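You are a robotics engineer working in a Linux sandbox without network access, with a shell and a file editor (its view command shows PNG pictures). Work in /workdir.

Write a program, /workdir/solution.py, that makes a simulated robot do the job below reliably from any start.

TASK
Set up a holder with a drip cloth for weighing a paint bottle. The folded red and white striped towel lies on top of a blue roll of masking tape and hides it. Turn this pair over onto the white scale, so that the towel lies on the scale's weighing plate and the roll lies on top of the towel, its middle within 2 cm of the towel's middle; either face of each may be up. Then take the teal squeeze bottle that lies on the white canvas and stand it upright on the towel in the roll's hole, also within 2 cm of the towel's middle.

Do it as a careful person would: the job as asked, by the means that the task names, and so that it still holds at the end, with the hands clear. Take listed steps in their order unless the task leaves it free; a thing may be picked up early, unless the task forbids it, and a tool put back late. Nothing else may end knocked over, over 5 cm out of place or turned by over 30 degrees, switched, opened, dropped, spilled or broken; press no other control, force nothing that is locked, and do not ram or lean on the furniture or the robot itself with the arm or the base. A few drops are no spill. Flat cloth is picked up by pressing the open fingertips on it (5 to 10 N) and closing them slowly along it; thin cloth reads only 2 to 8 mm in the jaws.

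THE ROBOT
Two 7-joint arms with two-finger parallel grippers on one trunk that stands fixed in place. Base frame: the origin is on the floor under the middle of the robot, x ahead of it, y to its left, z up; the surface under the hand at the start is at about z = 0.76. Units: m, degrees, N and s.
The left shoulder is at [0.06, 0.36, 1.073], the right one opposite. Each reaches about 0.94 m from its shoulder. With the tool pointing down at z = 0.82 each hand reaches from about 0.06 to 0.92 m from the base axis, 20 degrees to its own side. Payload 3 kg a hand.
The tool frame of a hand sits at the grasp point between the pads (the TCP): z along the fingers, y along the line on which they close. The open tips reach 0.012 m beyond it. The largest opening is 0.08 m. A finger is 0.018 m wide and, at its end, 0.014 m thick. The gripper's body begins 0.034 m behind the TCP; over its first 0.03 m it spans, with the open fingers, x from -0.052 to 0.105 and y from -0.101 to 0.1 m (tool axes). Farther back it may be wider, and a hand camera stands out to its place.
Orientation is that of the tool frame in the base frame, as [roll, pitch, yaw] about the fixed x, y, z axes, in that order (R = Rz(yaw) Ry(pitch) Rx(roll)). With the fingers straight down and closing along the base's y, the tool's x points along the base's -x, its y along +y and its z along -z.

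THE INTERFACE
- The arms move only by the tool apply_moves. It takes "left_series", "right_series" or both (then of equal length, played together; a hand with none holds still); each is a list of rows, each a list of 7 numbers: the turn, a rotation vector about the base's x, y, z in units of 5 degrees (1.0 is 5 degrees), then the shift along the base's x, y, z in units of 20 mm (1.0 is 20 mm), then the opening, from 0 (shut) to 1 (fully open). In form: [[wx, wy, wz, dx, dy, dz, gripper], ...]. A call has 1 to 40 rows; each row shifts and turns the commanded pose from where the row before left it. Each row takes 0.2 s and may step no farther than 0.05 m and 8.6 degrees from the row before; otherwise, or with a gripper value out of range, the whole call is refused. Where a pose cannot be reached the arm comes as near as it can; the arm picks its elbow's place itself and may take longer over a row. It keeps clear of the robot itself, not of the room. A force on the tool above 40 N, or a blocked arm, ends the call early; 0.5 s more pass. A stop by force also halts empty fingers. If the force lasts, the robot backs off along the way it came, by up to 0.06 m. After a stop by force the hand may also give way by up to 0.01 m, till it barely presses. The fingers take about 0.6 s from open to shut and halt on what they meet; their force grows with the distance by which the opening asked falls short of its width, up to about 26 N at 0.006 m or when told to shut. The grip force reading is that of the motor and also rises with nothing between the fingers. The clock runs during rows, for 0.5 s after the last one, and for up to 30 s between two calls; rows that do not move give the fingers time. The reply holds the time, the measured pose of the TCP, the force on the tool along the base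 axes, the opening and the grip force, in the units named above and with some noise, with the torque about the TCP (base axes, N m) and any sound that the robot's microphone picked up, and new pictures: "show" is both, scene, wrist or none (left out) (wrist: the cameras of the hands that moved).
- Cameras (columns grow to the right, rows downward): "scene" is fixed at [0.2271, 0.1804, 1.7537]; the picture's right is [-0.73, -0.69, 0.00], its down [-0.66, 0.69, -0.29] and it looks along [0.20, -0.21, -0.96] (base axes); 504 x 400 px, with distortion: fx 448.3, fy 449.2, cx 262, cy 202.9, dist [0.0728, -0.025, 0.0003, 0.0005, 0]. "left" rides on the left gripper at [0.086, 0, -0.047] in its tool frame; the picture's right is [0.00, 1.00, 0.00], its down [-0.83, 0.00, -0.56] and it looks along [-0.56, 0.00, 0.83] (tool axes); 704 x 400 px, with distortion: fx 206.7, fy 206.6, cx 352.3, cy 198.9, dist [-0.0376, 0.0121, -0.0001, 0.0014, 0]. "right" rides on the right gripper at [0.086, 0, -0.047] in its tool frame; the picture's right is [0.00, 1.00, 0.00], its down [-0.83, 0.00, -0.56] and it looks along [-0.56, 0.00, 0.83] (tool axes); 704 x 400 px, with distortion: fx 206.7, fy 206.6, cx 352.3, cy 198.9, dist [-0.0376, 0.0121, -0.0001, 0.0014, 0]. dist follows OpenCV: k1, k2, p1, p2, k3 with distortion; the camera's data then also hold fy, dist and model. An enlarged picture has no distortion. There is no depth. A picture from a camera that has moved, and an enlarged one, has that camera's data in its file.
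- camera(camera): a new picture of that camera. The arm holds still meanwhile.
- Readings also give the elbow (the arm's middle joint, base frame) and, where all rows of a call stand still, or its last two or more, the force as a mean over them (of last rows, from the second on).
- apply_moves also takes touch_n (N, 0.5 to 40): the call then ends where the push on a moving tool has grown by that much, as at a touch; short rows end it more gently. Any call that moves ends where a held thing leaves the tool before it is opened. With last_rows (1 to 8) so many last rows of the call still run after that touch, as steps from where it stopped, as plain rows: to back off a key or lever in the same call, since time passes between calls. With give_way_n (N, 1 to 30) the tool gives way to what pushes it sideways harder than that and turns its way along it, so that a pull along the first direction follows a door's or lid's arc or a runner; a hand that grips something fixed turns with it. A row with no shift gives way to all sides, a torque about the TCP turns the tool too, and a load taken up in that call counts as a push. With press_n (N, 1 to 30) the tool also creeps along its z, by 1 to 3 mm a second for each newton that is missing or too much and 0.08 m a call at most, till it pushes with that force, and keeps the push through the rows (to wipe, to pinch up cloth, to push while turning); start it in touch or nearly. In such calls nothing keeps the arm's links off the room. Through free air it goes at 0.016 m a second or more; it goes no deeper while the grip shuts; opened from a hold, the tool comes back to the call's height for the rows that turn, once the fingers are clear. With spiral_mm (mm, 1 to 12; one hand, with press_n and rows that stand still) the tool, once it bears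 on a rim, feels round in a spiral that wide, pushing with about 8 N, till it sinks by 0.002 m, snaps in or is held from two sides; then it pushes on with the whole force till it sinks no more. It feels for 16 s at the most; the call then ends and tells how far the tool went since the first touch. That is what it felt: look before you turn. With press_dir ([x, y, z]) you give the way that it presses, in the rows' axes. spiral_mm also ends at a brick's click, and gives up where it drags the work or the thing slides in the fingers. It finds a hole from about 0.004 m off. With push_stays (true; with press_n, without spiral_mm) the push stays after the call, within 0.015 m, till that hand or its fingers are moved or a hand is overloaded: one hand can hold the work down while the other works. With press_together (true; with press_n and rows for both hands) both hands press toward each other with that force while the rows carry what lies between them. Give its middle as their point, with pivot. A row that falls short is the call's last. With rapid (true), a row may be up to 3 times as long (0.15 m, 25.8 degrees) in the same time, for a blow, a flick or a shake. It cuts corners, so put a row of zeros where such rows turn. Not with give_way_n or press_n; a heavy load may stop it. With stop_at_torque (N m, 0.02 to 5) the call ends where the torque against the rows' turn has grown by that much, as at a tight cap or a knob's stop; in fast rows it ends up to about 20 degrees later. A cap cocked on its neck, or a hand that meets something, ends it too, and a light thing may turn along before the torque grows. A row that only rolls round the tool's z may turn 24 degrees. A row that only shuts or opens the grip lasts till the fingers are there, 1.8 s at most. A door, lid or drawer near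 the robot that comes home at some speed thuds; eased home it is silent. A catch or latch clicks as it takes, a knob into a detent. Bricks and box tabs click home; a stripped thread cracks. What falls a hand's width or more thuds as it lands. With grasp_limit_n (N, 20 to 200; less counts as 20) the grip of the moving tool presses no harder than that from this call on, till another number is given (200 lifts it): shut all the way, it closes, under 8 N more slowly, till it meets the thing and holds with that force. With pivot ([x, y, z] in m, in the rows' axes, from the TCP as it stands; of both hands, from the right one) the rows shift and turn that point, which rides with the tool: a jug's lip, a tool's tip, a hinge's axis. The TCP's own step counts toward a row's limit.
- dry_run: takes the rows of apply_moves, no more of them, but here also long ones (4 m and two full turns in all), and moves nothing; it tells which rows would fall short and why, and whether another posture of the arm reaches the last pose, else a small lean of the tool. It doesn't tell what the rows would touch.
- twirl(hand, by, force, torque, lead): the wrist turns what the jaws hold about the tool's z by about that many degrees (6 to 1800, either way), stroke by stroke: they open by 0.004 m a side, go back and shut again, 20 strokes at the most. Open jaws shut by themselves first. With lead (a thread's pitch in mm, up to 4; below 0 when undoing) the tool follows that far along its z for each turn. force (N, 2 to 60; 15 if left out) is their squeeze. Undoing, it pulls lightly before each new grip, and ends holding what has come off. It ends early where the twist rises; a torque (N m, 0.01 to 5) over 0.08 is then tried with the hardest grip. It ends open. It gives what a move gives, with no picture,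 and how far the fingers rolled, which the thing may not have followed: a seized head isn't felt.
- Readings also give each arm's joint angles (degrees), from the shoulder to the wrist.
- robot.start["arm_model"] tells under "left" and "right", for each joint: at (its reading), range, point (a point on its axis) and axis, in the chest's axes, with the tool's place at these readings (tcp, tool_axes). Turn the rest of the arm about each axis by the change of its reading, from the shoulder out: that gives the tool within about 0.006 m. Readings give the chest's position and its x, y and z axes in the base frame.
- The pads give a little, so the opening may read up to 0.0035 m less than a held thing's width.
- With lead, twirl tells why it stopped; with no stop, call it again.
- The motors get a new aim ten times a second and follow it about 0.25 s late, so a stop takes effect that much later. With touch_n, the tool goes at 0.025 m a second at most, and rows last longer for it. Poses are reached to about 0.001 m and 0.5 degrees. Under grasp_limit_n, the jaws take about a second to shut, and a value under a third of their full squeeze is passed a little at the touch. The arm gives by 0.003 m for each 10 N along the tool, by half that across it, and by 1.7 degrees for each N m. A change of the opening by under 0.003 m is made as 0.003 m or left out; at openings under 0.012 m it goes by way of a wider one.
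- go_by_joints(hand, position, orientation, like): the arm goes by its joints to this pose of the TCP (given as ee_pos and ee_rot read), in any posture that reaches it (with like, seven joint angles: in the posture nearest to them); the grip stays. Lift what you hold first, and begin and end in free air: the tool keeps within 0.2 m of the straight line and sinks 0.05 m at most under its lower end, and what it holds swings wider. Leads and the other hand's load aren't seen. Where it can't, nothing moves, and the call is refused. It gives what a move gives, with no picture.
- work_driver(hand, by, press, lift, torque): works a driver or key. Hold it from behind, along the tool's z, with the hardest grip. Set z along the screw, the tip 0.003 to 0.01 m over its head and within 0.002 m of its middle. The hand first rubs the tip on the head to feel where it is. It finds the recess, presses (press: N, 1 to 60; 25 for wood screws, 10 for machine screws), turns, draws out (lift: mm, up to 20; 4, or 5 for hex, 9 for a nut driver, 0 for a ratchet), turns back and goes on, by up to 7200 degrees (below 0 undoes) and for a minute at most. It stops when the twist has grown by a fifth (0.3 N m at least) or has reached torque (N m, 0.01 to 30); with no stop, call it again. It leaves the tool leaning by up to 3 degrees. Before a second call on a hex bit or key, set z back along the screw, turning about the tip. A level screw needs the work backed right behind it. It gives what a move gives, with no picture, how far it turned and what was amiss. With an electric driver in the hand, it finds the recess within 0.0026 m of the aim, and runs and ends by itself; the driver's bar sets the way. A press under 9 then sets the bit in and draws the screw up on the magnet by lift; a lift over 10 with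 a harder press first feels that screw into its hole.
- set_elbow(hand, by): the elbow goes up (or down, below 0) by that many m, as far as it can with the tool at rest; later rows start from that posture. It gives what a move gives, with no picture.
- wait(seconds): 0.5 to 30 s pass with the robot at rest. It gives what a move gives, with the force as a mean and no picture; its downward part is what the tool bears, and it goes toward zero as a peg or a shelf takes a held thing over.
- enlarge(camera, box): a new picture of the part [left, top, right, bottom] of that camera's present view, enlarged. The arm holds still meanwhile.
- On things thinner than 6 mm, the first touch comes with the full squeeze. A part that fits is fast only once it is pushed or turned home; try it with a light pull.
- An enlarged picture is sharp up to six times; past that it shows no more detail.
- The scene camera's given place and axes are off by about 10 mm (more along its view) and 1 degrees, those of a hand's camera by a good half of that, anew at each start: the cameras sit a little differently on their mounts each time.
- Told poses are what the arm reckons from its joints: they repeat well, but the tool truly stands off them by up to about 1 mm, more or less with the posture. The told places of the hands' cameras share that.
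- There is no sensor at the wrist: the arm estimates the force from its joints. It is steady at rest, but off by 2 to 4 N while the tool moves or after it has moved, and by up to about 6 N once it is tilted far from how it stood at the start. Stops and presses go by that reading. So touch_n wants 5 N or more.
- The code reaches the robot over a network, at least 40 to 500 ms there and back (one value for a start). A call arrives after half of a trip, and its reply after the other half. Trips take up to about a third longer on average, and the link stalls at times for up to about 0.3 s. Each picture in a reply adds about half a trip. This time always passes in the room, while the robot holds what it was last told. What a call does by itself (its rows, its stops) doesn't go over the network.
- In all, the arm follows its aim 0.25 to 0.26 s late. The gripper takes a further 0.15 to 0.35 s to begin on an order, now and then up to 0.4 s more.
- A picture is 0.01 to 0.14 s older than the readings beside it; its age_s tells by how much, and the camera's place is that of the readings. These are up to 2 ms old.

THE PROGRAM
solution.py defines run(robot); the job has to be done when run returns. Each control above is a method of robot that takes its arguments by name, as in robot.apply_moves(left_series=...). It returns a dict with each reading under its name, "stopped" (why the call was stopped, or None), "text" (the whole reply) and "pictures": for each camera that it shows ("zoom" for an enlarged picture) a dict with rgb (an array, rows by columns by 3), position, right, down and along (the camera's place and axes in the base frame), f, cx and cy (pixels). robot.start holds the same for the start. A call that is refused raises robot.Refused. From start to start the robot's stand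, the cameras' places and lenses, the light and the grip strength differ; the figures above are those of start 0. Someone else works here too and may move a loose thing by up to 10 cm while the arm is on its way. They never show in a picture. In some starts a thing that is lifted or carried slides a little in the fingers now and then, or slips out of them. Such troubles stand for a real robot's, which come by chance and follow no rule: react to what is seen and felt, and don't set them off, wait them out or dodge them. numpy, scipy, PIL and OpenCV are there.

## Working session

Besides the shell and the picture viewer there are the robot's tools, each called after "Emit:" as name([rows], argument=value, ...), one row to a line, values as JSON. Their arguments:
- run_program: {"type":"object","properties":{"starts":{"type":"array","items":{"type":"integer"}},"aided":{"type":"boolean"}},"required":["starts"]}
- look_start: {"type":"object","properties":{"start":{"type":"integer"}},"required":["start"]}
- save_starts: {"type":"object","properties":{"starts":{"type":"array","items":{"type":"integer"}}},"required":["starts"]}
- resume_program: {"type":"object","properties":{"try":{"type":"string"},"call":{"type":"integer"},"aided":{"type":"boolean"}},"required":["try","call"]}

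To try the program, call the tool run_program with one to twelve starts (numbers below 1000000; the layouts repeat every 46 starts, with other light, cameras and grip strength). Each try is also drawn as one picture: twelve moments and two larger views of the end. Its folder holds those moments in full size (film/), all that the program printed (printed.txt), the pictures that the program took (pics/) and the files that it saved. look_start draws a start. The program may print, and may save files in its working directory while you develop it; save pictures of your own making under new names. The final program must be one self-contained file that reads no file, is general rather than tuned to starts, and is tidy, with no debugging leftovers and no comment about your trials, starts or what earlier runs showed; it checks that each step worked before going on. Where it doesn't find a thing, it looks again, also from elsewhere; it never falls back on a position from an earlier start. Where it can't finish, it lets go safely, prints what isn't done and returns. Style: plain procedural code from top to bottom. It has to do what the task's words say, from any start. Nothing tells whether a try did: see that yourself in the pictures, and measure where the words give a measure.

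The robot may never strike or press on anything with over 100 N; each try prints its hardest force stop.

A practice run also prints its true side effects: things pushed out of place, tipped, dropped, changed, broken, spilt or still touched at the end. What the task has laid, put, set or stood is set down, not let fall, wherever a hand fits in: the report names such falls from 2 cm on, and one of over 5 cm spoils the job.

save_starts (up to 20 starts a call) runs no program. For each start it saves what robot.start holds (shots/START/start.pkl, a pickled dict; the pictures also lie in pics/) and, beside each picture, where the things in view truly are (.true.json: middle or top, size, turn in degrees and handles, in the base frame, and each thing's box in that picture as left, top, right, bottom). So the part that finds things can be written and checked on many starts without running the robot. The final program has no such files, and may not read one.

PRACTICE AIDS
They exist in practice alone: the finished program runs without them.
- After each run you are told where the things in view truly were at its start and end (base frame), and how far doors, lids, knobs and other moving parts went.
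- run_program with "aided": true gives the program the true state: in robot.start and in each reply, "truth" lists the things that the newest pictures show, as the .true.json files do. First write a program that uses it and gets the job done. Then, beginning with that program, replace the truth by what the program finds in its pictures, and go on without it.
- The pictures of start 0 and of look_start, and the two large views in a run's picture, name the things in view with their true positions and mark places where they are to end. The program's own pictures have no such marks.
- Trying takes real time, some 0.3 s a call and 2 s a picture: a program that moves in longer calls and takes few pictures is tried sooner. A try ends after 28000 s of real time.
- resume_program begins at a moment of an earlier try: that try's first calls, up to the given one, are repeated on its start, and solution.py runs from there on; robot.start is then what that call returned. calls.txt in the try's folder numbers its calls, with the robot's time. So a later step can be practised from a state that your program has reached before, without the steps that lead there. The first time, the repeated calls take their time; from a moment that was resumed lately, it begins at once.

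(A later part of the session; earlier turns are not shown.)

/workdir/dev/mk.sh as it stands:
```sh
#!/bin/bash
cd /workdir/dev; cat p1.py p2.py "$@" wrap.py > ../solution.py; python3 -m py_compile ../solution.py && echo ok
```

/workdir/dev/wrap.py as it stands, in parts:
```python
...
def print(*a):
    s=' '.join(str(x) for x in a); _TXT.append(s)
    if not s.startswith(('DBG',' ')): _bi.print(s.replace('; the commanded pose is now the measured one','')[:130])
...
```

View /workdir/runs/040_start46/film.png

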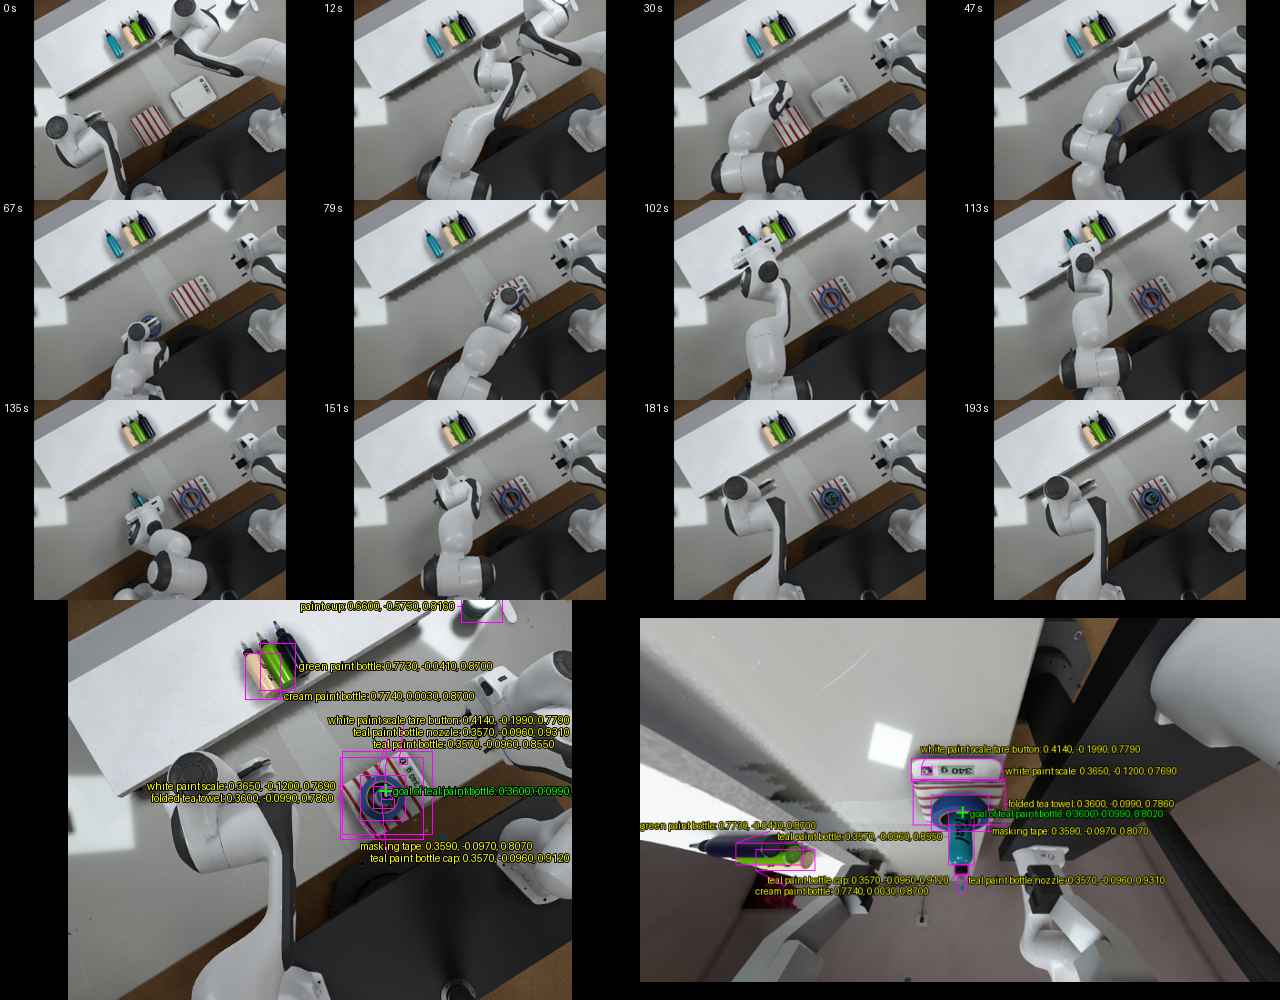

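```bash
ls /workdir/runs/040_start46 /workdir/runs/040_start46/pics | head -40; sed -n 1,12p /workdir/runs/040_start46/calls.txt | cut -c1-200
```

```text
/workdir/runs/040_start46:
calls.txt
film
film.png
pics
printed.txt
solution.py

/workdir/runs/040_start46/pics:
000_left.json
000_left.png
000_right.json
000_right.png
000_scene.json
000_scene.png
002_right.json
002_right.png
005_left.json
005_left.png
007_left.json
007_left.png
011_left.json
011_left.png
015_left.json
015_left.png
017_left.json
017_left.png
025_right.json
025_right.png
033_left.json
033_left.png
036_left.json
036_left.png
038_left.json
038_left.png
047_right.json
047_right.png
054_left.json
054_left.png
059_left.json
1 2.1 s apply_moves
2 2.4 s camera
3 5.3 s apply_moves
4 5.6 s camera
5 7.4 s apply_moves
6 7.7 s camera
7 9.2 s apply_moves
8 11.6 s apply_moves
9 12.0 s camera
10 16.2 s apply_moves
11 19.5 s apply_moves
12 19.8 s camera
```

Emit:
run_program(starts=[1001,2317,3462,4578,5683,6794,7805,8916,19027,20138,31249,42350])

```text
start 1001: the program ran to its end; ended at 176 s after 81 calls; force stops 0; side effects: none; picture: runs/041_start1001/film.png
truly, at the start (base frame, m): folded tea towel middle [0.45, 0.15, 0.793], turned -90.0 degrees; white paint scale pan top [0.465, -0.102, 0.778], turned 0.0 degrees; teal paint bottle middle [0.874, 0.092, 0.87], turned -91.0 degrees; dark blue paint bottle middle [0.876, -0.09, 0.87], turned -92.0 degrees; green paint bottle middle [0.873, -0.041, 0.87], turned -91.0 degrees; cream paint bottle middle [0.874, 0.003, 0.87], turned -91.0 degrees; white paint scale tare button middle [0.514, -0.199, 0.779], slid to -0.0 (shut 0.0, open 0.002); white paint scale middle [0.465, -0.12, 0.769], turned 0.0 degrees; dark blue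 paint bottle cap middle [0.933, -0.092, 0.87], turned -92.0 degrees; green paint bottle cap middle [0.93, -0.042, 0.87], turned -91.0 degrees; dark blue paint bottle nozzle middle [0.951, -0.093, 0.87], turned to 0.0 degrees (shut 0.0, open 180.0); cream paint bottle cap middle [0.931, 0.002, 0.87], turned -91.0 degrees; green paint bottle nozzle middle [0.948, -0.042, 0.87], turned to 0.0 degrees (shut 0.0, open 180.0); stand cup middle [0.837, 0.423, 0.786], turned -80.0 degrees; cream paint bottle nozzle middle [0.95, 0.002, 0.87], turned to 0.0 degrees (shut 0.0, open 180.0); teal paint bottle cap middle [0.931, 0.091, 0.87], turned -91.0 degrees
truly, at the end (base frame, m): folded tea towel middle [0.461, -0.101, 0.786], turned -90.0 degrees; masking tape middle [0.462, -0.101, 0.807], turned -93.0 degrees; teal paint bottle middle [0.459, -0.101, 0.855], turned -100.0 degrees; teal paint bottle nozzle middle [0.459, -0.101, 0.931], turned to 0.0 degrees (shut 0.0, open 180.0); teal paint bottle cap middle [0.459, -0.101, 0.912], turned -100.0 degrees; white paint scale tare button middle [0.514, -0.199, 0.779], slid to -0.0 (shut 0.0, open 0.002); white paint scale middle [0.465, -0.12, 0.769], turned 0.0 degrees; paint cup middle [0.76, -0.575, 0.816], turned -70.0 degrees; stand cup middle [0.838, -0.424, 0.786], turned -10.0 degrees
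truly, parts that move: white paint scale tare button slides from 0 (shut) to 2 (open) mm: -0 at the start, -0 to -0 on the way, -0 at the end; dark blue paint bottle nozzle turns from 0 (shut) to 180 (open) degrees: 0 at the start, 0 to 0 on the way, 0 at the end; green paint bottle nozzle turns from 0 (shut) to 180 (open) degrees: 0 at the start, 0 to 0 on the way, 0 at the end; cream paint bottle nozzle turns from 0 (shut) to 180 (open) degrees: 0 at the start, 0 to 0 on the way, 0 at the end; teal paint bottle nozzle turns from 0 (shut) to 180 (open) degrees: 0 at the start, 0 to 0 on the way, 0 at the end
Done.

start 2317: the program ran to its end; ended at 173 s after 81 calls; force stops 0; side effects: none; picture: runs/041_start2317/film.png
truly, at the start (base frame, m): folded tea towel middle [0.45, 0.15, 0.793], turned -90.0 degrees; white paint scale pan top [0.465, -0.102, 0.778], turned 0.0 degrees; teal paint bottle middle [0.874, 0.092, 0.87], turned -91.0 degrees; white paint scale tare button middle [0.513, -0.199, 0.779], slid to -0.0 (shut 0.0, open 0.002); white paint scale middle [0.465, -0.12, 0.769], turned 0.0 degrees; dark blue paint bottle middle [0.876, -0.091, 0.87], turned -92.0 degrees; green paint bottle middle [0.873, -0.041, 0.87], turned -91.0 degrees; stand cup middle [0.838, 0.423, 0.786], turned -80.0 degrees; cream paint bottle middle [0.874, 0.003, 0.87], turned -91.0 degrees; dark blue paint bottle cap middle [0.933, -0.092, 0.87], turned -92.0 degrees; green paint bottle cap middle [0.93, -0.042, 0.87], turned -91.0 degrees
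truly, at the end (base frame, m): folded tea towel middle [0.461, -0.105, 0.786], turned -91.0 degrees; white paint scale pan top [0.465, -0.102, 0.778], turned 0.0 degrees; masking tape middle [0.458, -0.106, 0.807], turned -93.0 degrees; teal paint bottle middle [0.461, -0.108, 0.855], turned -100.0 degrees; teal paint bottle nozzle middle [0.461, -0.108, 0.931], turned to 0.0 degrees (shut 0.0, open 180.0); teal paint bottle cap middle [0.461, -0.108, 0.912], turned -100.0 degrees; white paint scale tare button middle [0.513, -0.199, 0.779], slid to -0.0 (shut 0.0, open 0.002); white paint scale middle [0.465, -0.12, 0.769], turned 0.0 degrees; paint cup middle [0.76, -0.575, 0.816], turned -70.0 degrees
truly, parts that move: white paint scale tare button slides from 0 (shut) to 2 (open) mm: -0 at the start, -0 to -0 on the way, -0 at the end; green paint bottle nozzle turns from 0 (shut) to 180 (open) degrees: 0 at the start, 0 to 0 on the way, 0 at the end; dark blue paint bottle nozzle turns from 0 (shut) to 180 (open) degrees: 0 at the start, 0 to 0 on the way, 0 at the end; teal paint bottle nozzle turns from 0 (shut) to 180 (open) degrees: 0 at the start, 0 to 0 on the way, 0 at the end; cream paint bottle nozzle turns from 0 (shut) to 180 (open) degrees: 0 at the start, 0 to 0 on the way, 0 at the end
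Done.

start 3462: the program ran to its end; ended at 198 s after 81 calls; force stops 0; side effects: none; picture: runs/041_start3462/film.png
truly, at the start (base frame, m): folded tea towel middle [0.45, 0.15, 0.793], turned -90.0 degrees; white paint scale pan top [0.465, -0.102, 0.778], turned 0.0 degrees; teal paint bottle middle [0.874, 0.092, 0.87], turned -91.0 degrees; white paint scale tare button middle [0.513, -0.199, 0.779], slid to -0.0 (shut 0.0, open 0.002); white paint scale middle [0.465, -0.12, 0.769], turned 0.0 degrees; dark blue paint bottle middle [0.876, -0.091, 0.87], turned -92.0 degrees; green paint bottle middle [0.873, -0.041, 0.87], turned -91.0 degrees; cream paint bottle middle [0.874, 0.003, 0.87], turned -91.0 degrees; dark blue paint bottle cap middle [0.933, -0.092, 0.87], turned -92.0 degrees; stand cup middle [0.838, 0.423, 0.786], turned -80.0 degrees; green paint bottle cap middle [0.93, -0.042, 0.87], turned -91.0 degrees
truly, at the end (base frame, m): folded tea towel middle [0.463, -0.102, 0.786], turned -92.0 degrees; masking tape middle [0.463, -0.104, 0.807], turned -94.0 degrees; teal paint bottle middle [0.462, -0.105, 0.855], turned -99.0 degrees; teal paint bottle nozzle middle [0.462, -0.105, 0.931], turned to 0.0 degrees (shut 0.0, open 180.0); teal paint bottle cap middle [0.462, -0.105, 0.912], turned -99.0 degrees; white paint scale tare button middle [0.513, -0.199, 0.779], slid to -0.0 (shut 0.0, open 0.002); white paint scale middle [0.465, -0.12, 0.769], turned 0.0 degrees; paint cup middle [0.76, -0.575, 0.816], turned -70.0 degrees; stand cup middle [0.837, -0.425, 0.786], turned -10.0 degrees
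truly, parts that move: white paint scale tare button slides from 0 (shut) to 2 (open) mm: -0 at the start, -0 to -0 on the way, -0 at the end; dark blue paint bottle nozzle turns from 0 (shut) to 180 (open) degrees: 0 at the start, 0 to 0 on the way, 0 at the end; cream paint bottle nozzle turns from 0 (shut) to 180 (open) degrees: 0 at the start, 0 to 0 on the way, 0 at the end; teal paint bottle nozzle turns from 0 (shut) to 180 (open) degrees: 0 at the start, 0 to 0 on the way, 0 at the end; green paint bottle nozzle turns from 0 (shut) to 180 (open) degrees: 0 at the start, 0 to 0 on the way, 0 at the end
Done.

start 4578: the program ran to its end; ended at 246 s after 113 calls; force stops 0; side effects: none; picture: runs/041_start4578/film.png
truly, at the start (base frame, m): folded tea towel middle [0.4, 0.15, 0.793], turned -90.0 degrees; white paint scale pan top [0.415, -0.102, 0.778], turned 0.0 degrees; teal paint bottle middle [0.824, 0.092, 0.87], turned -91.0 degrees; white paint scale tare button middle [0.463, -0.199, 0.779], slid to -0.0 (shut 0.0, open 0.002); white paint scale middle [0.415, -0.12, 0.769], turned 0.0 degrees; dark blue paint bottle middle [0.826, -0.091, 0.87], turned -92.0 degrees; green paint bottle middle [0.823, -0.041, 0.87], turned -91.0 degrees; cream paint bottle middle [0.824, 0.003, 0.87], turned -91.0 degrees; dark blue paint bottle cap middle [0.883, -0.092, 0.87], turned -92.0 degrees; green paint bottle cap middle [0.88, -0.042, 0.87], turned -91.0 degrees; dark blue paint bottle nozzle middle [0.901, -0.093, 0.87], turned to 0.0 degrees (shut 0.0, open 180.0); cream paint bottle cap middle [0.881, 0.002, 0.87], turned -91.0 degrees; green paint bottle nozzle middle [0.898, -0.043, 0.87], turned to 0.0 degrees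 (shut 0.0, open 180.0); cream paint bottle nozzle middle [0.9, 0.002, 0.87], turned to 0.0 degrees (shut 0.0, open 180.0)
truly, at the end (base frame, m): folded tea towel middle [0.415, -0.101, 0.786], turned -91.0 degrees; masking tape middle [0.414, -0.101, 0.807], turned -94.0 degrees; teal paint bottle middle [0.413, -0.102, 0.855], turned -60.0 degrees; teal paint bottle nozzle middle [0.413, -0.102, 0.931], turned to 0.0 degrees (shut 0.0, open 180.0); teal paint bottle cap middle [0.413, -0.102, 0.912], turned -60.0 degrees; white paint scale tare button middle [0.463, -0.199, 0.779], slid to -0.0 (shut 0.0, open 0.002); white paint scale middle [0.415, -0.12, 0.769], turned 0.0 degrees; paint cup middle [0.71, -0.575, 0.816], turned -70.0 degrees; stand cup middle [0.787, -0.425, 0.786], turned -10.0 degrees
truly, parts that move: white paint scale tare button slides from 0 (shut) to 2 (open) mm: -0 at the start, -0 to -0 on the way, -0 at the end; dark blue paint bottle nozzle turns from 0 (shut) to 180 (open) degrees: 0 at the start, 0 to 0 on the way, 0 at the end; green paint bottle nozzle turns from 0 (shut) to 180 (open) degrees: 0 at the start, 0 to 0 on the way, 0 at the end; cream paint bottle nozzle turns from 0 (shut) to 180 (open) degrees: 0 at the start, 0 to 0 on the way, 0 at the end; teal paint bottle nozzle turns from 0 (shut) to 180 (open) degrees: 0 at the start, 0 to 0 on the way, 0 at the end
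Setback: stopped in row 10 (left hand): the held thing left the tool; the commanded pose is now the measured one
Done.

start 5683: the program ran to its end; ended at 282 s after 136 calls; force stops 0; side effects: none; picture: runs/041_start5683/film.png
truly, at the start (base frame, m): folded tea towel middle [0.35, 0.15, 0.793], turned -90.0 degrees; white paint scale pan top [0.365, -0.102, 0.778], turned 0.0 degrees; teal paint bottle middle [0.774, 0.092, 0.87], turned -91.0 degrees; dark blue paint bottle middle [0.776, -0.09, 0.87], turned -92.0 degrees; green paint bottle middle [0.773, -0.041, 0.87], turned -91.0 degrees; dark blue paint bottle cap middle [0.833, -0.092, 0.87], turned -92.0 degrees; dark blue paint bottle nozzle middle [0.851, -0.093, 0.87], turned to 0.0 degrees (shut 0.0, open 180.0); cream paint bottle middle [0.774, 0.003, 0.87], turned -91.0 degrees; green paint bottle cap middle [0.83, -0.042, 0.87], turned -91.0 degrees; stand cup middle [0.737, 0.423, 0.786], turned -80.0 degrees; green paint bottle nozzle middle [0.848, -0.042, 0.87], turned to 0.0 degrees (shut 0.0, open 180.0); cream paint bottle cap middle [0.831, 0.002, 0.87], turned -91.0 degrees; cream paint bottle nozzle middle [0.85, 0.002, 0.87], turned to 0.0 degrees (shut 0.0, open 180.0); canvas middle [0.85, 0.0, 0.83], turned -90.0 degrees; stand cup middle [0.738, -0.425, 0.786], turned -10.0 degrees; white paint scale tare button middle [0.414, -0.199, 0.779], slid to -0.0 (shut 0.0, open 0.002)
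truly, at the end (base frame, m): folded tea towel middle [0.363, -0.101, 0.786], turned -89.0 degrees; masking tape middle [0.359, -0.101, 0.807], turned -91.0 degrees; teal paint bottle middle [0.36, -0.101, 0.855], turned -120.0 degrees; teal paint bottle nozzle middle [0.36, -0.101, 0.931], turned to 0.0 degrees (shut 0.0, open 180.0); teal paint bottle cap middle [0.36, -0.101, 0.912], turned -120.0 degrees; white paint scale tare button middle [0.414, -0.199, 0.779], slid to -0.0 (shut 0.0, open 0.002); white paint scale middle [0.365, -0.12, 0.769], turned 0.0 degrees; paint cup middle [0.66, -0.575, 0.816], turned -70.0 degrees; cream paint bottle middle [0.774, 0.003, 0.87], turned -91.0 degrees; stand cup middle [0.738, -0.425, 0.786], turned -10.0 degrees; green paint bottle middle [0.773, -0.041, 0.87], turned -91.0 degrees
truly, parts that move: dark blue paint bottle nozzle turns from 0 (shut) to 180 (open) degrees: 0 at the start, 0 to 0 on the way, 0 at the end; green paint bottle nozzle turns from 0 (shut) to 180 (open) degrees: 0 at the start, 0 to 0 on the way, 0 at the end; cream paint bottle nozzle turns from 0 (shut) to 180 (open) degrees: 0 at the start, 0 to 0 on the way, 0 at the end; white paint scale tare button slides from 0 (shut) to 2 (open) mm: -0 at the start, -0 to -0 on the way, -0 at the end; teal paint bottle nozzle turns from 0 (shut) to 180 (open) degrees: 0 at the start, 0 to 0 on the way, 0 at the end
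Setback: stopped in row 6 (left hand): the held thing left the tool; the commanded pose is now the measured one
Setback: stopped in row 4 (left hand): the held thing left the tool; the commanded pose is now the measured one
Done.

start 6794: the program ran to its end; ended at 174 s after 81 calls; force stops 0; side effects: none; picture: runs/041_start6794/film.png
truly, at the start (base frame, m): folded tea towel middle [0.4, 0.1, 0.793], turned -90.0 degrees; white paint scale pan top [0.415, -0.152, 0.778], turned 0.0 degrees; teal paint bottle middle [0.824, 0.042, 0.87], turned -91.0 degrees; white paint scale tare button middle [0.463, -0.249, 0.779], slid to -0.0 (shut 0.0, open 0.002); white paint scale middle [0.415, -0.17, 0.769], turned 0.0 degrees; dark blue paint bottle middle [0.826, -0.141, 0.87], turned -92.0 degrees; green paint bottle middle [0.823, -0.091, 0.87], turned -91.0 degrees; cream paint bottle middle [0.824, -0.047, 0.87], turned -91.0 degrees; green paint bottle cap middle [0.88, -0.092, 0.87], turned -91.0 degrees; dark blue paint bottle cap middle [0.883, -0.142, 0.87], turned -92.0 degrees; cream paint bottle cap middle [0.881, -0.048, 0.87], turned -91.0 degrees; canvas middle [0.9, -0.05, 0.83], turned -90.0 degrees; teal paint bottle cap middle [0.881, 0.041, 0.87], turned -91.0 degrees; stand cup middle [0.788, 0.373, 0.786], turned -80.0 degrees
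truly, at the end (base frame, m): folded tea towel middle [0.418, -0.151, 0.786], turned -91.0 degrees; masking tape middle [0.42, -0.15, 0.807], turned -95.0 degrees; teal paint bottle middle [0.42, -0.152, 0.855], turned -100.0 degrees; teal paint bottle nozzle middle [0.42, -0.152, 0.931], turned to 0.0 degrees (shut 0.0, open 180.0); teal paint bottle cap middle [0.42, -0.152, 0.912], turned -100.0 degrees; white paint scale tare button middle [0.463, -0.249, 0.779], slid to -0.0 (shut 0.0, open 0.002); white paint scale middle [0.415, -0.17, 0.769], turned 0.0 degrees; paint cup middle [0.71, -0.625, 0.816], turned -70.0 degrees; stand cup middle [0.787, -0.475, 0.786], turned -10.0 degrees
truly, parts that move: white paint scale tare button slides from 0 (shut) to 2 (open) mm: -0 at the start, -0 to -0 on the way, -0 at the end; dark blue paint bottle nozzle turns from 0 (shut) to 180 (open) degrees: 0 at the start, 0 to 0 on the way, 0 at the end; teal paint bottle nozzle turns from 0 (shut) to 180 (open) degrees: 0 at the start, 0 to 0 on the way, 0 at the end; cream paint bottle nozzle turns from 0 (shut) to 180 (open) degrees: 0 at the start, 0 to 0 on the way, 0 at the end; green paint bottle nozzle turns from 0 (shut) to 180 (open) degrees: 0 at the start, 0 to 0 on the way, 0 at the end
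Done.

start 7805: the program ran to its end; ended at 187 s after 81 calls; force stops 0; side effects: none; picture: runs/041_start7805/film.png
truly, at the start (base frame, m): folded tea towel middle [0.45, 0.15, 0.793], turned -90.0 degrees; white paint scale pan top [0.465, -0.102, 0.778], turned 0.0 degrees; teal paint bottle middle [0.874, 0.092, 0.87], turned -91.0 degrees; white paint scale tare button middle [0.513, -0.199, 0.779], slid to -0.0 (shut 0.0, open 0.002); white paint scale middle [0.465, -0.12, 0.769], turned 0.0 degrees; dark blue paint bottle middle [0.876, -0.091, 0.87], turned -92.0 degrees; green paint bottle middle [0.873, -0.041, 0.87], turned -91.0 degrees; cream paint bottle middle [0.874, 0.003, 0.87], turned -91.0 degrees; dark blue paint bottle cap middle [0.933, -0.092, 0.87], turned -92.0 degrees; green paint bottle cap middle [0.93, -0.042, 0.87], turned -91.0 degrees; dark blue paint bottle nozzle middle [0.951, -0.093, 0.87], turned to 0.0 degrees (shut 0.0, open 180.0); cream paint bottle cap middle [0.931, 0.002, 0.87], turned -91.0 degrees; green paint bottle nozzle middle [0.948, -0.043, 0.87], turned to 0.0 degrees (shut 0.0, open 180.0); cream paint bottle nozzle middle [0.95, 0.002, 0.87], turned to 0.0 degrees (shut 0.0, open 180.0); canvas middle [0.95, 0.0, 0.83], turned -90.0 degrees; teal paint bottle cap middle [0.931, 0.091, 0.87], turned -91.0 degrees
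truly, at the end (base frame, m): folded tea towel middle [0.464, -0.104, 0.786], turned -90.0 degrees; masking tape middle [0.463, -0.104, 0.807], turned -94.0 degrees; teal paint bottle middle [0.463, -0.105, 0.855], turned -100.0 degrees; teal paint bottle nozzle middle [0.463, -0.105, 0.931], turned to 0.0 degrees (shut 0.0, open 180.0); teal paint bottle cap middle [0.463, -0.105, 0.912], turned -100.0 degrees; white paint scale tare button middle [0.513, -0.199, 0.779], slid to -0.0 (shut 0.0, open 0.002); white paint scale middle [0.465, -0.12, 0.769], turned 0.0 degrees; paint cup middle [0.76, -0.575, 0.816], turned -70.0 degrees
truly, parts that move: white paint scale tare button slides from 0 (shut) to 2 (open) mm: -0 at the start, -0 to -0 on the way, -0 at the end; dark blue paint bottle nozzle turns from 0 (shut) to 180 (open) degrees: 0 at the start, 0 to 0 on the way, 0 at the end; green paint bottle nozzle turns from 0 (shut) to 180 (open) degrees: 0 at the start, 0 to 0 on the way, 0 at the end; cream paint bottle nozzle turns from 0 (shut) to 180 (open) degrees: 0 at the start, 0 to 0 on the way, 0 at the end; teal paint bottle nozzle turns from 0 (shut) to 180 (open) degrees: 0 at the start, 0 to 0 on the way, 0 at the end
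Done.

start 8916: the program ran to its end; ended at 190 s after 81 calls; force stops 0; side effects: none; picture: runs/041_start8916/film.png
truly, at the start (base frame, m): folded tea towel middle [0.45, 0.15, 0.793], turned -90.0 degrees; white paint scale pan top [0.465, -0.102, 0.778], turned 0.0 degrees; teal paint bottle middle [0.874, 0.092, 0.87], turned -91.0 degrees; white paint scale tare button middle [0.514, -0.199, 0.779], slid to -0.0 (shut 0.0, open 0.002); dark blue paint bottle middle [0.876, -0.09, 0.87], turned -92.0 degrees; green paint bottle middle [0.873, -0.041, 0.87], turned -91.0 degrees; white paint scale middle [0.465, -0.12, 0.769], turned 0.0 degrees; cream paint bottle middle [0.874, 0.003, 0.87], turned -91.0 degrees; dark blue paint bottle cap middle [0.933, -0.092, 0.87], turned -92.0 degrees; green paint bottle cap middle [0.93, -0.042, 0.87], turned -91.0 degrees; dark blue paint bottle nozzle middle [0.951, -0.093, 0.87], turned to 0.0 degrees (shut 0.0, open 180.0); stand cup middle [0.837, 0.423, 0.786], turned -80.0 degrees; green paint bottle nozzle middle [0.948, -0.042, 0.87], turned to 0.0 degrees (shut 0.0, open 180.0); cream paint bottle cap middle [0.931, 0.002, 0.87], turned -91.0 degrees; cream paint bottle nozzle middle [0.95, 0.002, 0.87], turned to 0.0 degrees (shut 0.0, open 180.0); stand cup middle [0.838, -0.425, 0.786], turned -10.0 degrees
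truly, at the end (base frame, m): folded tea towel middle [0.468, -0.104, 0.786], turned -89.0 degrees; masking tape middle [0.468, -0.103, 0.807], turned -91.0 degrees; teal paint bottle middle [0.468, -0.103, 0.855], turned -100.0 degrees; teal paint bottle nozzle middle [0.468, -0.103, 0.931], turned to 0.0 degrees (shut 0.0, open 180.0); teal paint bottle cap middle [0.468, -0.103, 0.912], turned -100.0 degrees; white paint scale tare button middle [0.514, -0.199, 0.779], slid to -0.0 (shut 0.0, open 0.002); white paint scale middle [0.465, -0.12, 0.769], turned 0.0 degrees; paint cup middle [0.76, -0.575, 0.816], turned -70.0 degrees
truly, parts that move: white paint scale tare button slides from 0 (shut) to 2 (open) mm: -0 at the start, -0 to -0 on the way, -0 at the end; dark blue paint bottle nozzle turns from 0 (shut) to 180 (open) degrees: 0 at the start, 0 to 0 on the way, 0 at the end; green paint bottle nozzle turns from 0 (shut) to 180 (open) degrees: 0 at the start, 0 to 0 on the way, 0 at the end; cream paint bottle nozzle turns from 0 (shut) to 180 (open) degrees: 0 at the start, 0 to 0 on the way, 0 at the end; teal paint bottle nozzle turns from 0 (shut) to 180 (open) degrees: 0 at the start, 0 to 0 on the way, 0 at the end
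Done.

start 19027: the program ran to its end; ended at 171 s after 81 calls; force stops 0; side effects: none; picture: runs/041_start19027/film.png
truly, at the start (base frame, m): folded tea towel middle [0.4, 0.15, 0.793], turned -90.0 degrees; white paint scale pan top [0.415, -0.102, 0.778], turned 0.0 degrees; teal paint bottle middle [0.824, 0.092, 0.87], turned -91.0 degrees; white paint scale tare button middle [0.463, -0.199, 0.779], slid to -0.0 (shut 0.0, open 0.002); white paint scale middle [0.415, -0.12, 0.769], turned 0.0 degrees; dark blue paint bottle middle [0.826, -0.091, 0.87], turned -92.0 degrees; green paint bottle middle [0.823, -0.041, 0.87], turned -91.0 degrees; cream paint bottle middle [0.824, 0.003, 0.87], turned -91.0 degrees; dark blue paint bottle cap middle [0.883, -0.092, 0.87], turned -92.0 degrees; green paint bottle cap middle [0.88, -0.042, 0.87], turned -91.0 degrees; dark blue paint bottle nozzle middle [0.901, -0.093, 0.87], turned to 0.0 degrees (shut 0.0, open 180.0); green paint bottle nozzle middle [0.898, -0.043, 0.87], turned to 0.0 degrees (shut 0.0, open 180.0); cream paint bottle cap middle [0.881, 0.002, 0.87], turned -91.0 degrees
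truly, at the end (base frame, m): folded tea towel middle [0.417, -0.097, 0.786], turned -91.0 degrees; masking tape middle [0.416, -0.095, 0.807], turned -93.0 degrees; teal paint bottle middle [0.416, -0.094, 0.855], turned -100.0 degrees; teal paint bottle nozzle middle [0.416, -0.094, 0.931], turned to 0.0 degrees (shut 0.0, open 180.0); white paint scale tare button middle [0.463, -0.199, 0.779], slid to -0.0 (shut 0.0, open 0.002); teal paint bottle cap middle [0.416, -0.094, 0.912], turned -100.0 degrees; white paint scale middle [0.415, -0.12, 0.769], turned 0.0 degrees; paint cup middle [0.71, -0.575, 0.816], turned -70.0 degrees
truly, parts that move: white paint scale tare button slides from 0 (shut) to 2 (open) mm: -0 at the start, -0 to -0 on the way, -0 at the end; dark blue paint bottle nozzle turns from 0 (shut) to 180 (open) degrees: 0 at the start, 0 to 0 on the way, 0 at the end; green paint bottle nozzle turns from 0 (shut) to 180 (open) degrees: 0 at the start, 0 to 0 on the way, 0 at the end; teal paint bottle nozzle turns from 0 (shut) to 180 (open) degrees: 0 at the start, 0 to 0 on the way, 0 at the end; cream paint bottle nozzle turns from 0 (shut) to 180 (open) degrees: 0 at the start, 0 to 0 on the way, 0 at the end
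Done.

start 20138: the program ran to its end; ended at 272 s after 131 calls; force stops 0; side effects: none; picture: runs/041_start20138/film.png
truly, at the start (base frame, m): folded tea towel middle [0.4, 0.1, 0.793], turned -90.0 degrees; white paint scale pan top [0.415, -0.152, 0.778], turned 0.0 degrees; teal paint bottle middle [0.824, 0.042, 0.87], turned -91.0 degrees; white paint scale middle [0.415, -0.17, 0.769], turned 0.0 degrees; white paint scale tare button middle [0.463, -0.249, 0.779], slid to -0.0 (shut 0.0, open 0.002); green paint bottle middle [0.823, -0.091, 0.87], turned -91.0 degrees; dark blue paint bottle middle [0.826, -0.141, 0.87], turned -92.0 degrees; stand cup middle [0.788, 0.373, 0.786], turned -80.0 degrees; cream paint bottle middle [0.824, -0.047, 0.87], turned -91.0 degrees; green paint bottle cap middle [0.88, -0.092, 0.87], turned -91.0 degrees; dark blue paint bottle cap middle [0.883, -0.142, 0.87], turned -92.0 degrees; teal paint bottle cap middle [0.881, 0.041, 0.87], turned -91.0 degrees; cream paint bottle cap middle [0.881, -0.048, 0.87], turned -91.0 degrees; green paint bottle nozzle middle [0.898, -0.093, 0.87], turned to 0.0 degrees (shut 0.0, open 180.0); dark blue paint bottle nozzle middle [0.901, -0.143, 0.87], turned to 0.0 degrees (shut 0.0, open 180.0); teal paint bottle nozzle middle [0.899, 0.04, 0.87], turned to 0.0 degrees (shut 0.0, open 180.0)
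truly, at the end (base frame, m): folded tea towel middle [0.414, -0.154, 0.786], turned -91.0 degrees; masking tape middle [0.414, -0.156, 0.807], turned -92.0 degrees; teal paint bottle middle [0.413, -0.157, 0.855], turned -100.0 degrees; teal paint bottle nozzle middle [0.413, -0.157, 0.931], turned to 0.0 degrees (shut 0.0, open 180.0); teal paint bottle cap middle [0.413, -0.157, 0.912], turned -100.0 degrees; white paint scale tare button middle [0.463, -0.249, 0.779], slid to -0.0 (shut 0.0, open 0.002); white paint scale middle [0.415, -0.17, 0.769], turned 0.0 degrees; paint cup middle [0.71, -0.625, 0.816], turned -70.0 degrees
truly, parts that move: white paint scale tare button slides from 0 (shut) to 2 (open) mm: -0 at the start, -0 to -0 on the way, -0 at the end; green paint bottle nozzle turns from 0 (shut) to 180 (open) degrees: 0 at the start, 0 to 0 on the way, 0 at the end; dark blue paint bottle nozzle turns from 0 (shut) to 180 (open) degrees: 0 at the start, 0 to 0 on the way, 0 at the end; teal paint bottle nozzle turns from 0 (shut) to 180 (open) degrees: 0 at the start, 0 to 0 on the way, 0 at the end; cream paint bottle nozzle turns from 0 (shut) to 180 (open) degrees: 0 at the start, 0 to 0 on the way, 0 at the end
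Setback: stopped in row 4 (left hand): the held thing left the tool; the commanded pose is now the measured one
Setback: stopped in row 6 (left hand): the held thing left the tool; the commanded pose is now the measured one
Done.

start 31249: the program ran to its end; ended at 171 s after 81 calls; force stops 0; side effects: none; picture: runs/041_start31249/film.png
truly, at the start (base frame, m): folded tea towel middle [0.35, 0.15, 0.793], turned -90.0 degrees; white paint scale pan top [0.365, -0.102, 0.778], turned 0.0 degrees; teal paint bottle middle [0.774, 0.092, 0.87], turned -91.0 degrees; dark blue paint bottle middle [0.776, -0.091, 0.87], turned -92.0 degrees; green paint bottle middle [0.773, -0.041, 0.87], turned -91.0 degrees; white paint scale tare button middle [0.413, -0.199, 0.779], slid to -0.0 (shut 0.0, open 0.002); cream paint bottle middle [0.774, 0.003, 0.87], turned -91.0 degrees; white paint scale middle [0.365, -0.12, 0.769], turned 0.0 degrees; dark blue paint bottle cap middle [0.833, -0.092, 0.87], turned -92.0 degrees; green paint bottle cap middle [0.83, -0.042, 0.87], turned -91.0 degrees; dark blue paint bottle nozzle middle [0.851, -0.093, 0.87], turned to 0.0 degrees (shut 0.0, open 180.0); green paint bottle nozzle middle [0.848, -0.043, 0.87], turned to 0.0 degrees (shut 0.0, open 180.0); cream paint bottle cap middle [0.831, 0.002, 0.87], turned -91.0 degrees; cream paint bottle nozzle middle [0.85, 0.002, 0.87], turned to 0.0 degrees (shut 0.0, open 180.0); canvas middle [0.85, 0.0, 0.83], turned -90.0 degrees; teal paint bottle cap middle [0.831, 0.091, 0.87], turned -91.0 degrees
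truly, at the end (base frame, m): folded tea towel middle [0.365, -0.099, 0.786], turned -89.0 degrees; masking tape middle [0.364, -0.099, 0.807], turned -92.0 degrees; teal paint bottle middle [0.366, -0.101, 0.855], turned -100.0 degrees; teal paint bottle nozzle middle [0.366, -0.101, 0.931], turned to 0.0 degrees (shut 0.0, open 180.0); teal paint bottle cap middle [0.366, -0.101, 0.912], turned -100.0 degrees; white paint scale tare button middle [0.414, -0.199, 0.779], slid to -0.0 (shut 0.0, open 0.002); white paint scale middle [0.365, -0.12, 0.769], turned 0.0 degrees; paint cup middle [0.66, -0.575, 0.816], turned -70.0 degrees; cream paint bottle middle [0.774, 0.003, 0.87], turned -91.0 degrees; stand cup middle [0.737, -0.425, 0.786], turned -10.0 degrees; green paint bottle middle [0.773, -0.041, 0.87], turned -91.0 degrees
truly, parts that move: white paint scale tare button slides from 0 (shut) to 2 (open) mm: -0 at the start, -0 to -0 on the way, -0 at the end; dark blue paint bottle nozzle turns from 0 (shut) to 180 (open) degrees: 0 at the start, 0 to 0 on the way, 0 at the end; green paint bottle nozzle turns from 0 (shut) to 180 (open) degrees: 0 at the start, 0 to 0 on the way, 0 at the end; cream paint bottle nozzle turns from 0 (shut) to 180 (open) degrees: 0 at the start, 0 to 0 on the way, 0 at the end; teal paint bottle nozzle turns from 0 (shut) to 180 (open) degrees: 0 at the start, 0 to 0 on the way, 0 at the end
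Done.

start 42350: the program ran to its end; ended at 216 s after 102 calls; force stops 1, the hardest at 40 N; side effects: none; picture: runs/041_start42350/film.png
truly, at the start (base frame, m): folded tea towel middle [0.4, 0.2, 0.793], turned -90.0 degrees; white paint scale pan top [0.415, -0.052, 0.778], turned 0.0 degrees; teal paint bottle middle [0.824, 0.142, 0.87], turned -91.0 degrees; white paint scale middle [0.415, -0.07, 0.769], turned 0.0 degrees; white paint scale tare button middle [0.464, -0.149, 0.779], slid to -0.0 (shut 0.0, open 0.002); stand cup middle [0.787, 0.473, 0.786], turned -80.0 degrees
truly, at the end (base frame, m): folded tea towel middle [0.416, -0.052, 0.786], turned -90.0 degrees; masking tape middle [0.416, -0.053, 0.807], turned -92.0 degrees; teal paint bottle middle [0.416, -0.054, 0.855], turned -100.0 degrees; teal paint bottle nozzle middle [0.416, -0.054, 0.931], turned to 0.0 degrees (shut 0.0, open 180.0); teal paint bottle cap middle [0.416, -0.054, 0.912], turned -100.0 degrees; white paint scale tare button middle [0.464, -0.149, 0.779], slid to -0.0 (shut 0.0, open 0.002); white paint scale middle [0.415, -0.07, 0.769], turned 0.0 degrees; paint cup middle [0.71, -0.525, 0.816], turned -70.0 degrees; cream paint bottle middle [0.824, 0.053, 0.87], turned -91.0 degrees
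truly, parts that move: white paint scale tare button slides from 0 (shut) to 2 (open) mm: -0 at the start, -0 to -0 on the way, -0 at the end; cream paint bottle nozzle turns from 0 (shut) to 180 (open) degrees: 0 at the start, 0 to 0 on the way, 0 at the end; green paint bottle nozzle turns from 0 (shut) to 180 (open) degrees: 0 at the start, 0 to 0 on the way, 0 at the end; dark blue paint bottle nozzle turns from 0 (shut) to 180 (open) degrees: 0 at the start, 0 to 0 on the way, 0 at the end; teal paint bottle nozzle turns from 0 (shut) to 180 (open) degrees: 0 at the start, 0 to 0 on the way, 0 at the end
Setback: the bottle is not in the fingers (gap 0 mm)
Done.
```

```bash
cd /workdir/runs/041_start42350; cat printed.txt; sed -n 48,102p calls.txt | cut -c1-160 | paste - - - ; ls pics/*.png | tr '\n' ' '; ls film
```

```text
Setback: the bottle is not in the fingers (gap 0 mm)
Done.
48 100.2 s apply_moves	49 100.3 s camera	50 104.4 s apply_moves
51 106.4 s apply_moves	52 107.8 s apply_moves	53 110.8 s apply_moves
54 112.6 s apply_moves	55 113.8 s apply_moves	56 115.3 s apply_moves
57 117.2 s apply_moves	58 119.7 s apply_moves	59 125.5 s go_by_joints
60 129.5 s apply_moves	61 129.6 s camera	62 132.1 s apply_moves
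63 132.2 s camera	64 134.2 s apply_moves	65 134.3 s camera
66 135.6 s apply_moves	67 139.9 s go_by_joints	68 140.0 s dry_run
69 144.0 s apply_moves	70 146.4 s apply_moves	71 146.5 s camera
72 150.5 s apply_moves	73 152.5 s apply_moves	74 155.5 s apply_moves
75 156.5 s apply_moves	76 158.3 s apply_moves	77 164.6 s apply_moves
78 166.6 s apply_moves	79 167.9 s apply_moves	80 168.0 s dry_run
81 171.2 s apply_moves	82 173.6 s apply_moves	83 173.7 s camera
84 177.8 s apply_moves	85 179.8 s apply_moves	86 181.2 s apply_moves
87 186.2 s apply_moves	88 189.8 s apply_moves	89 189.9 s camera
90 190.1 s camera	91 192.1 s apply_moves	92 195.6 s apply_moves
93 197.4 s apply_moves	94 199.2 s apply_moves	95 202.6 s apply_moves
96 206.8 s go_by_joints	97 210.0 s apply_moves	98 210.1 s camera
99 210.5 s camera	100 212.4 s apply_moves	101 214.6 s apply_moves
102 216.1 s go_by_joints		
pics/000_left.png pics/000_right.png pics/000_scene.png pics/002_right.png pics/005_left.png pics/007_left.png pics/009_left.png pics/013_left.png pics/016_left.png pics/023_right.png pics/031_left.png pics/034_left.png pics/036_left.png pics/044_right.png pics/051_left.png pics/056_left.png pics/058_left.png pics/063_left.png pics/079_left.png pics/081_left.png pics/084_left.png pics/091_left.png pics/106_left.png pics/113_right.png pics/114_right.png pics/124_left.png pics/125_right.png 00_0s.png
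01_13s.png
02_32s.png
03_47s.png
04_70s.png
05_84s.png
06_104s.png
07_117s.png
08_140s.png
09_165s.png
10_197s.png
11_216s.png
```

View /workdir/runs/041_start42350/film.png

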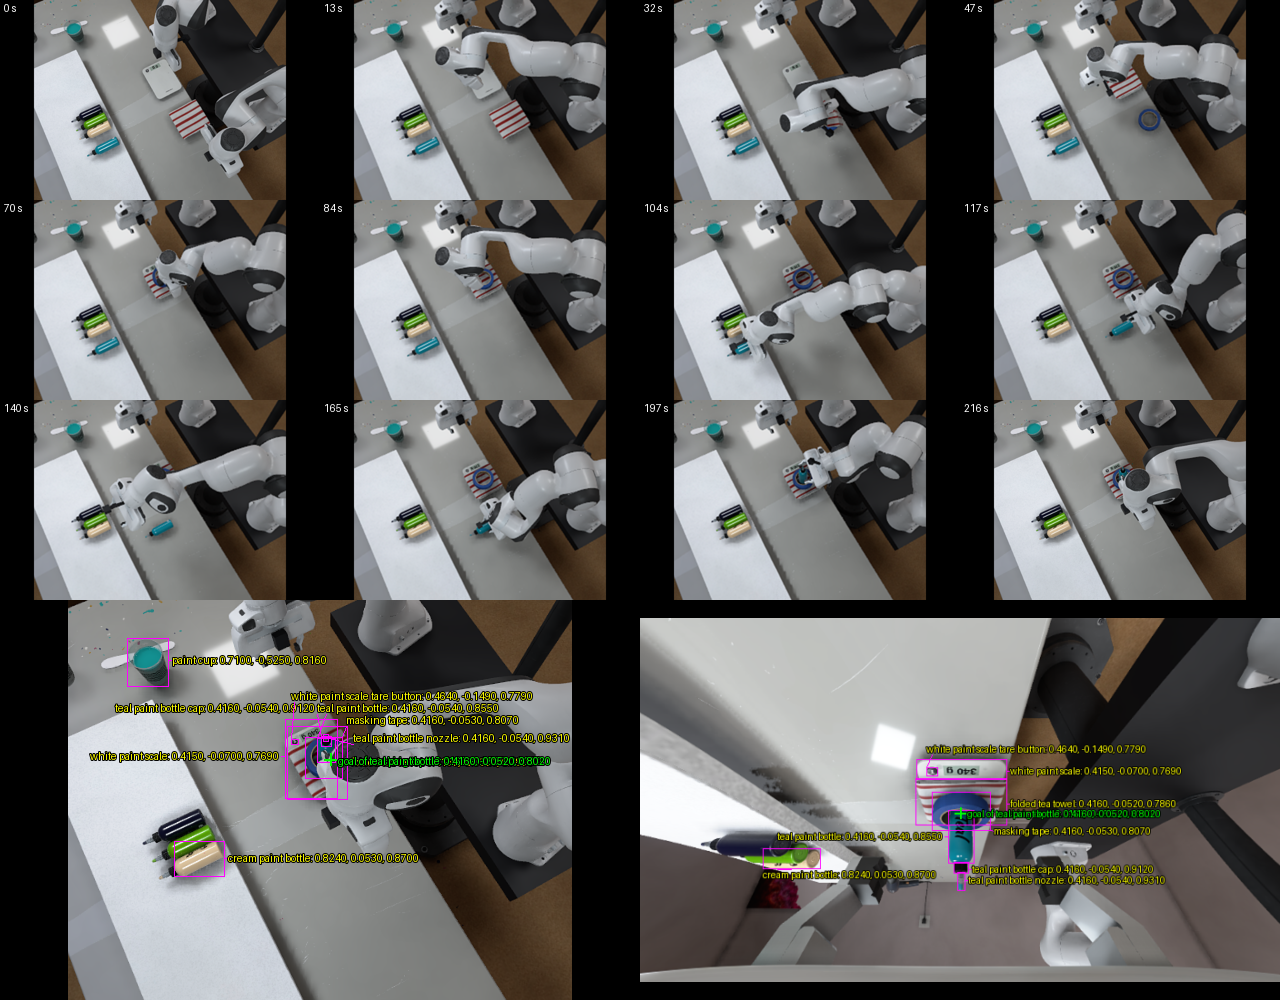

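```bash
cd /workdir/dev; ./mk.sh
```

```text
ok
```

Emit:
run_program(starts=[42350], aided=true)

```text
start 42350: the program ran to its end; ended at 171 s after 80 calls; force stops 0; side effects: none; picture: runs/042_start42350/film.png
truly, at the start (base frame, m): folded tea towel middle [0.4, 0.2, 0.793], turned -90.0 degrees; white paint scale pan top [0.415, -0.052, 0.778], turned 0.0 degrees; teal paint bottle middle [0.824, 0.142, 0.87], turned -91.0 degrees; white paint scale middle [0.415, -0.07, 0.769], turned 0.0 degrees; white paint scale tare button middle [0.464, -0.149, 0.779], slid to -0.0 (shut 0.0, open 0.002); stand cup middle [0.787, 0.473, 0.786], turned -80.0 degrees
truly, at the end (base frame, m): folded tea towel middle [0.414, -0.052, 0.786], turned -90.0 degrees; masking tape middle [0.413, -0.054, 0.807], turned -92.0 degrees; teal paint bottle middle [0.414, -0.054, 0.855], turned -100.0 degrees; teal paint bottle nozzle middle [0.414, -0.054, 0.931], turned to 0.0 degrees (shut 0.0, open 180.0); teal paint bottle cap middle [0.414, -0.054, 0.912], turned -100.0 degrees; white paint scale tare button middle [0.464, -0.149, 0.779], slid to -0.0 (shut 0.0, open 0.002); white paint scale middle [0.415, -0.07, 0.769], turned 0.0 degrees; paint cup middle [0.71, -0.525, 0.816], turned -70.0 degrees; cream paint bottle middle [0.824, 0.053, 0.87], turned -91.0 degrees
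truly, parts that move: white paint scale tare button slides from 0 (shut) to 2 (open) mm: -0 at the start, -0 to -0 on the way, -0 at the end; cream paint bottle nozzle turns from 0 (shut) to 180 (open) degrees: 0 at the start, 0 to 0 on the way, 0 at the end; green paint bottle nozzle turns from 0 (shut) to 180 (open) degrees: 0 at the start, 0 to 0 on the way, 0 at the end; dark blue paint bottle nozzle turns from 0 (shut) to 180 (open) degrees: 0 at the start, 0 to 0 on the way, 0 at the end; teal paint bottle nozzle turns from 0 (shut) to 180 (open) degrees: 0 at the start, 0 to 0 on the way, 0 at the end
Done.
```

```bash
cd /workdir; cp dev/final_v1.py solution.py; grep -n "row [0-9]\|Setback" runs/042_start42350/log.txt | cut -c1-200; echo; awk '/#50 /{f=1} /#62 /{f=0} f' runs/042_start42350/log.txt | cut -c1-190
```

```text
46:  #35 t79 l set_roll/feel_down [413  -7 810] F [ 1  0 -2] g18.5 row 40  force on the tool changed by as much as wa q [31,22,13,135,-12,23,55]
69:  #55 t118 l fetch_bottle/feel_down [515 178 786] F [-1  1  0] g43.3 row 25  force on the tool changed by as much as wa q [68,38,-45,149,-20,-25,-123]
89:  #70 t150 l stand_bottle/feel_down [411 -55 870] F [0 1 2] g43.7 row 15  force on the tool changed by as much as wa q [16,27,45,140,-126,74,-28]

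  #50 t104 l fetch_bottle/grip_bottle [811 144 871] F [0 0 0] g67.4  q [22,46,-7,91,-13,15,-152]
  #51 t106 l fetch_bottle/grip_bottle/set_fingers [811 143 871] F [0 0 0] g43.7  q [22,46,-7,91,-13,15,-152]
  #52 t108 l fetch_bottle [810 143 891] F [-1  0 -2] g43.7  q [21,44,-6,92,-13,17,-152]
  #53 t111 l fetch_bottle [544 177 891] F [ 0  1 -1] g43.3  q [76,18,-57,149,-29,-8,-127]
  #54 t113 l fetch_bottle [514 178 808] F [-1  1 -2] g43.3  q [70,34,-47,150,-21,-22,-124]
  #55 t118 l fetch_bottle/feel_down [515 178 786] F [-1  1  0] g43.3 row 25  force on the tool changed by as much as wa q [68,38,-45,149,-20,-25,-123]
  #56 t120 l fetch_bottle/set_fingers [515 178 786] F [-1  1  0] g68.3  q [68,38,-45,149,-20,-25,-123]
  #57 t122 l fetch_bottle [514 178 866] F [ 0  0 -2] g68.3  q [81,22,-59,154,-22,-14,-129]
  #59 t124 l stand_bottle/grip_bottle [568 176 898] F [ 0 -2  0] g68.3  q [24,22,-6,113,10,64,-168]
  #60 t127 l stand_bottle/grip_bottle [567 178 859] F [ 2 -2  1] g68.3  q [24,26,-6,114,10,60,-169]
  #61 pic15 left stand_bottle/grip_bottle
    TRUE bottle [527 175 782 -90  90]
DBG close (array([0.5268, 0.1751, 0.782 ]), array([0.9999, 0.0123, 0.    ]), 0.0016648690594634774)
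```

```bash
cd /workdir; cat > solution.py <<'E'
def run(robot):
    s = robot.start
    print(s["stopped"], s["left_ee_pos"], s["left_wrist_force"], s["left_finger_gap"], s["left_joint angles"])
    robot.camera(camera="left")
E
```

```text
(no output)
```

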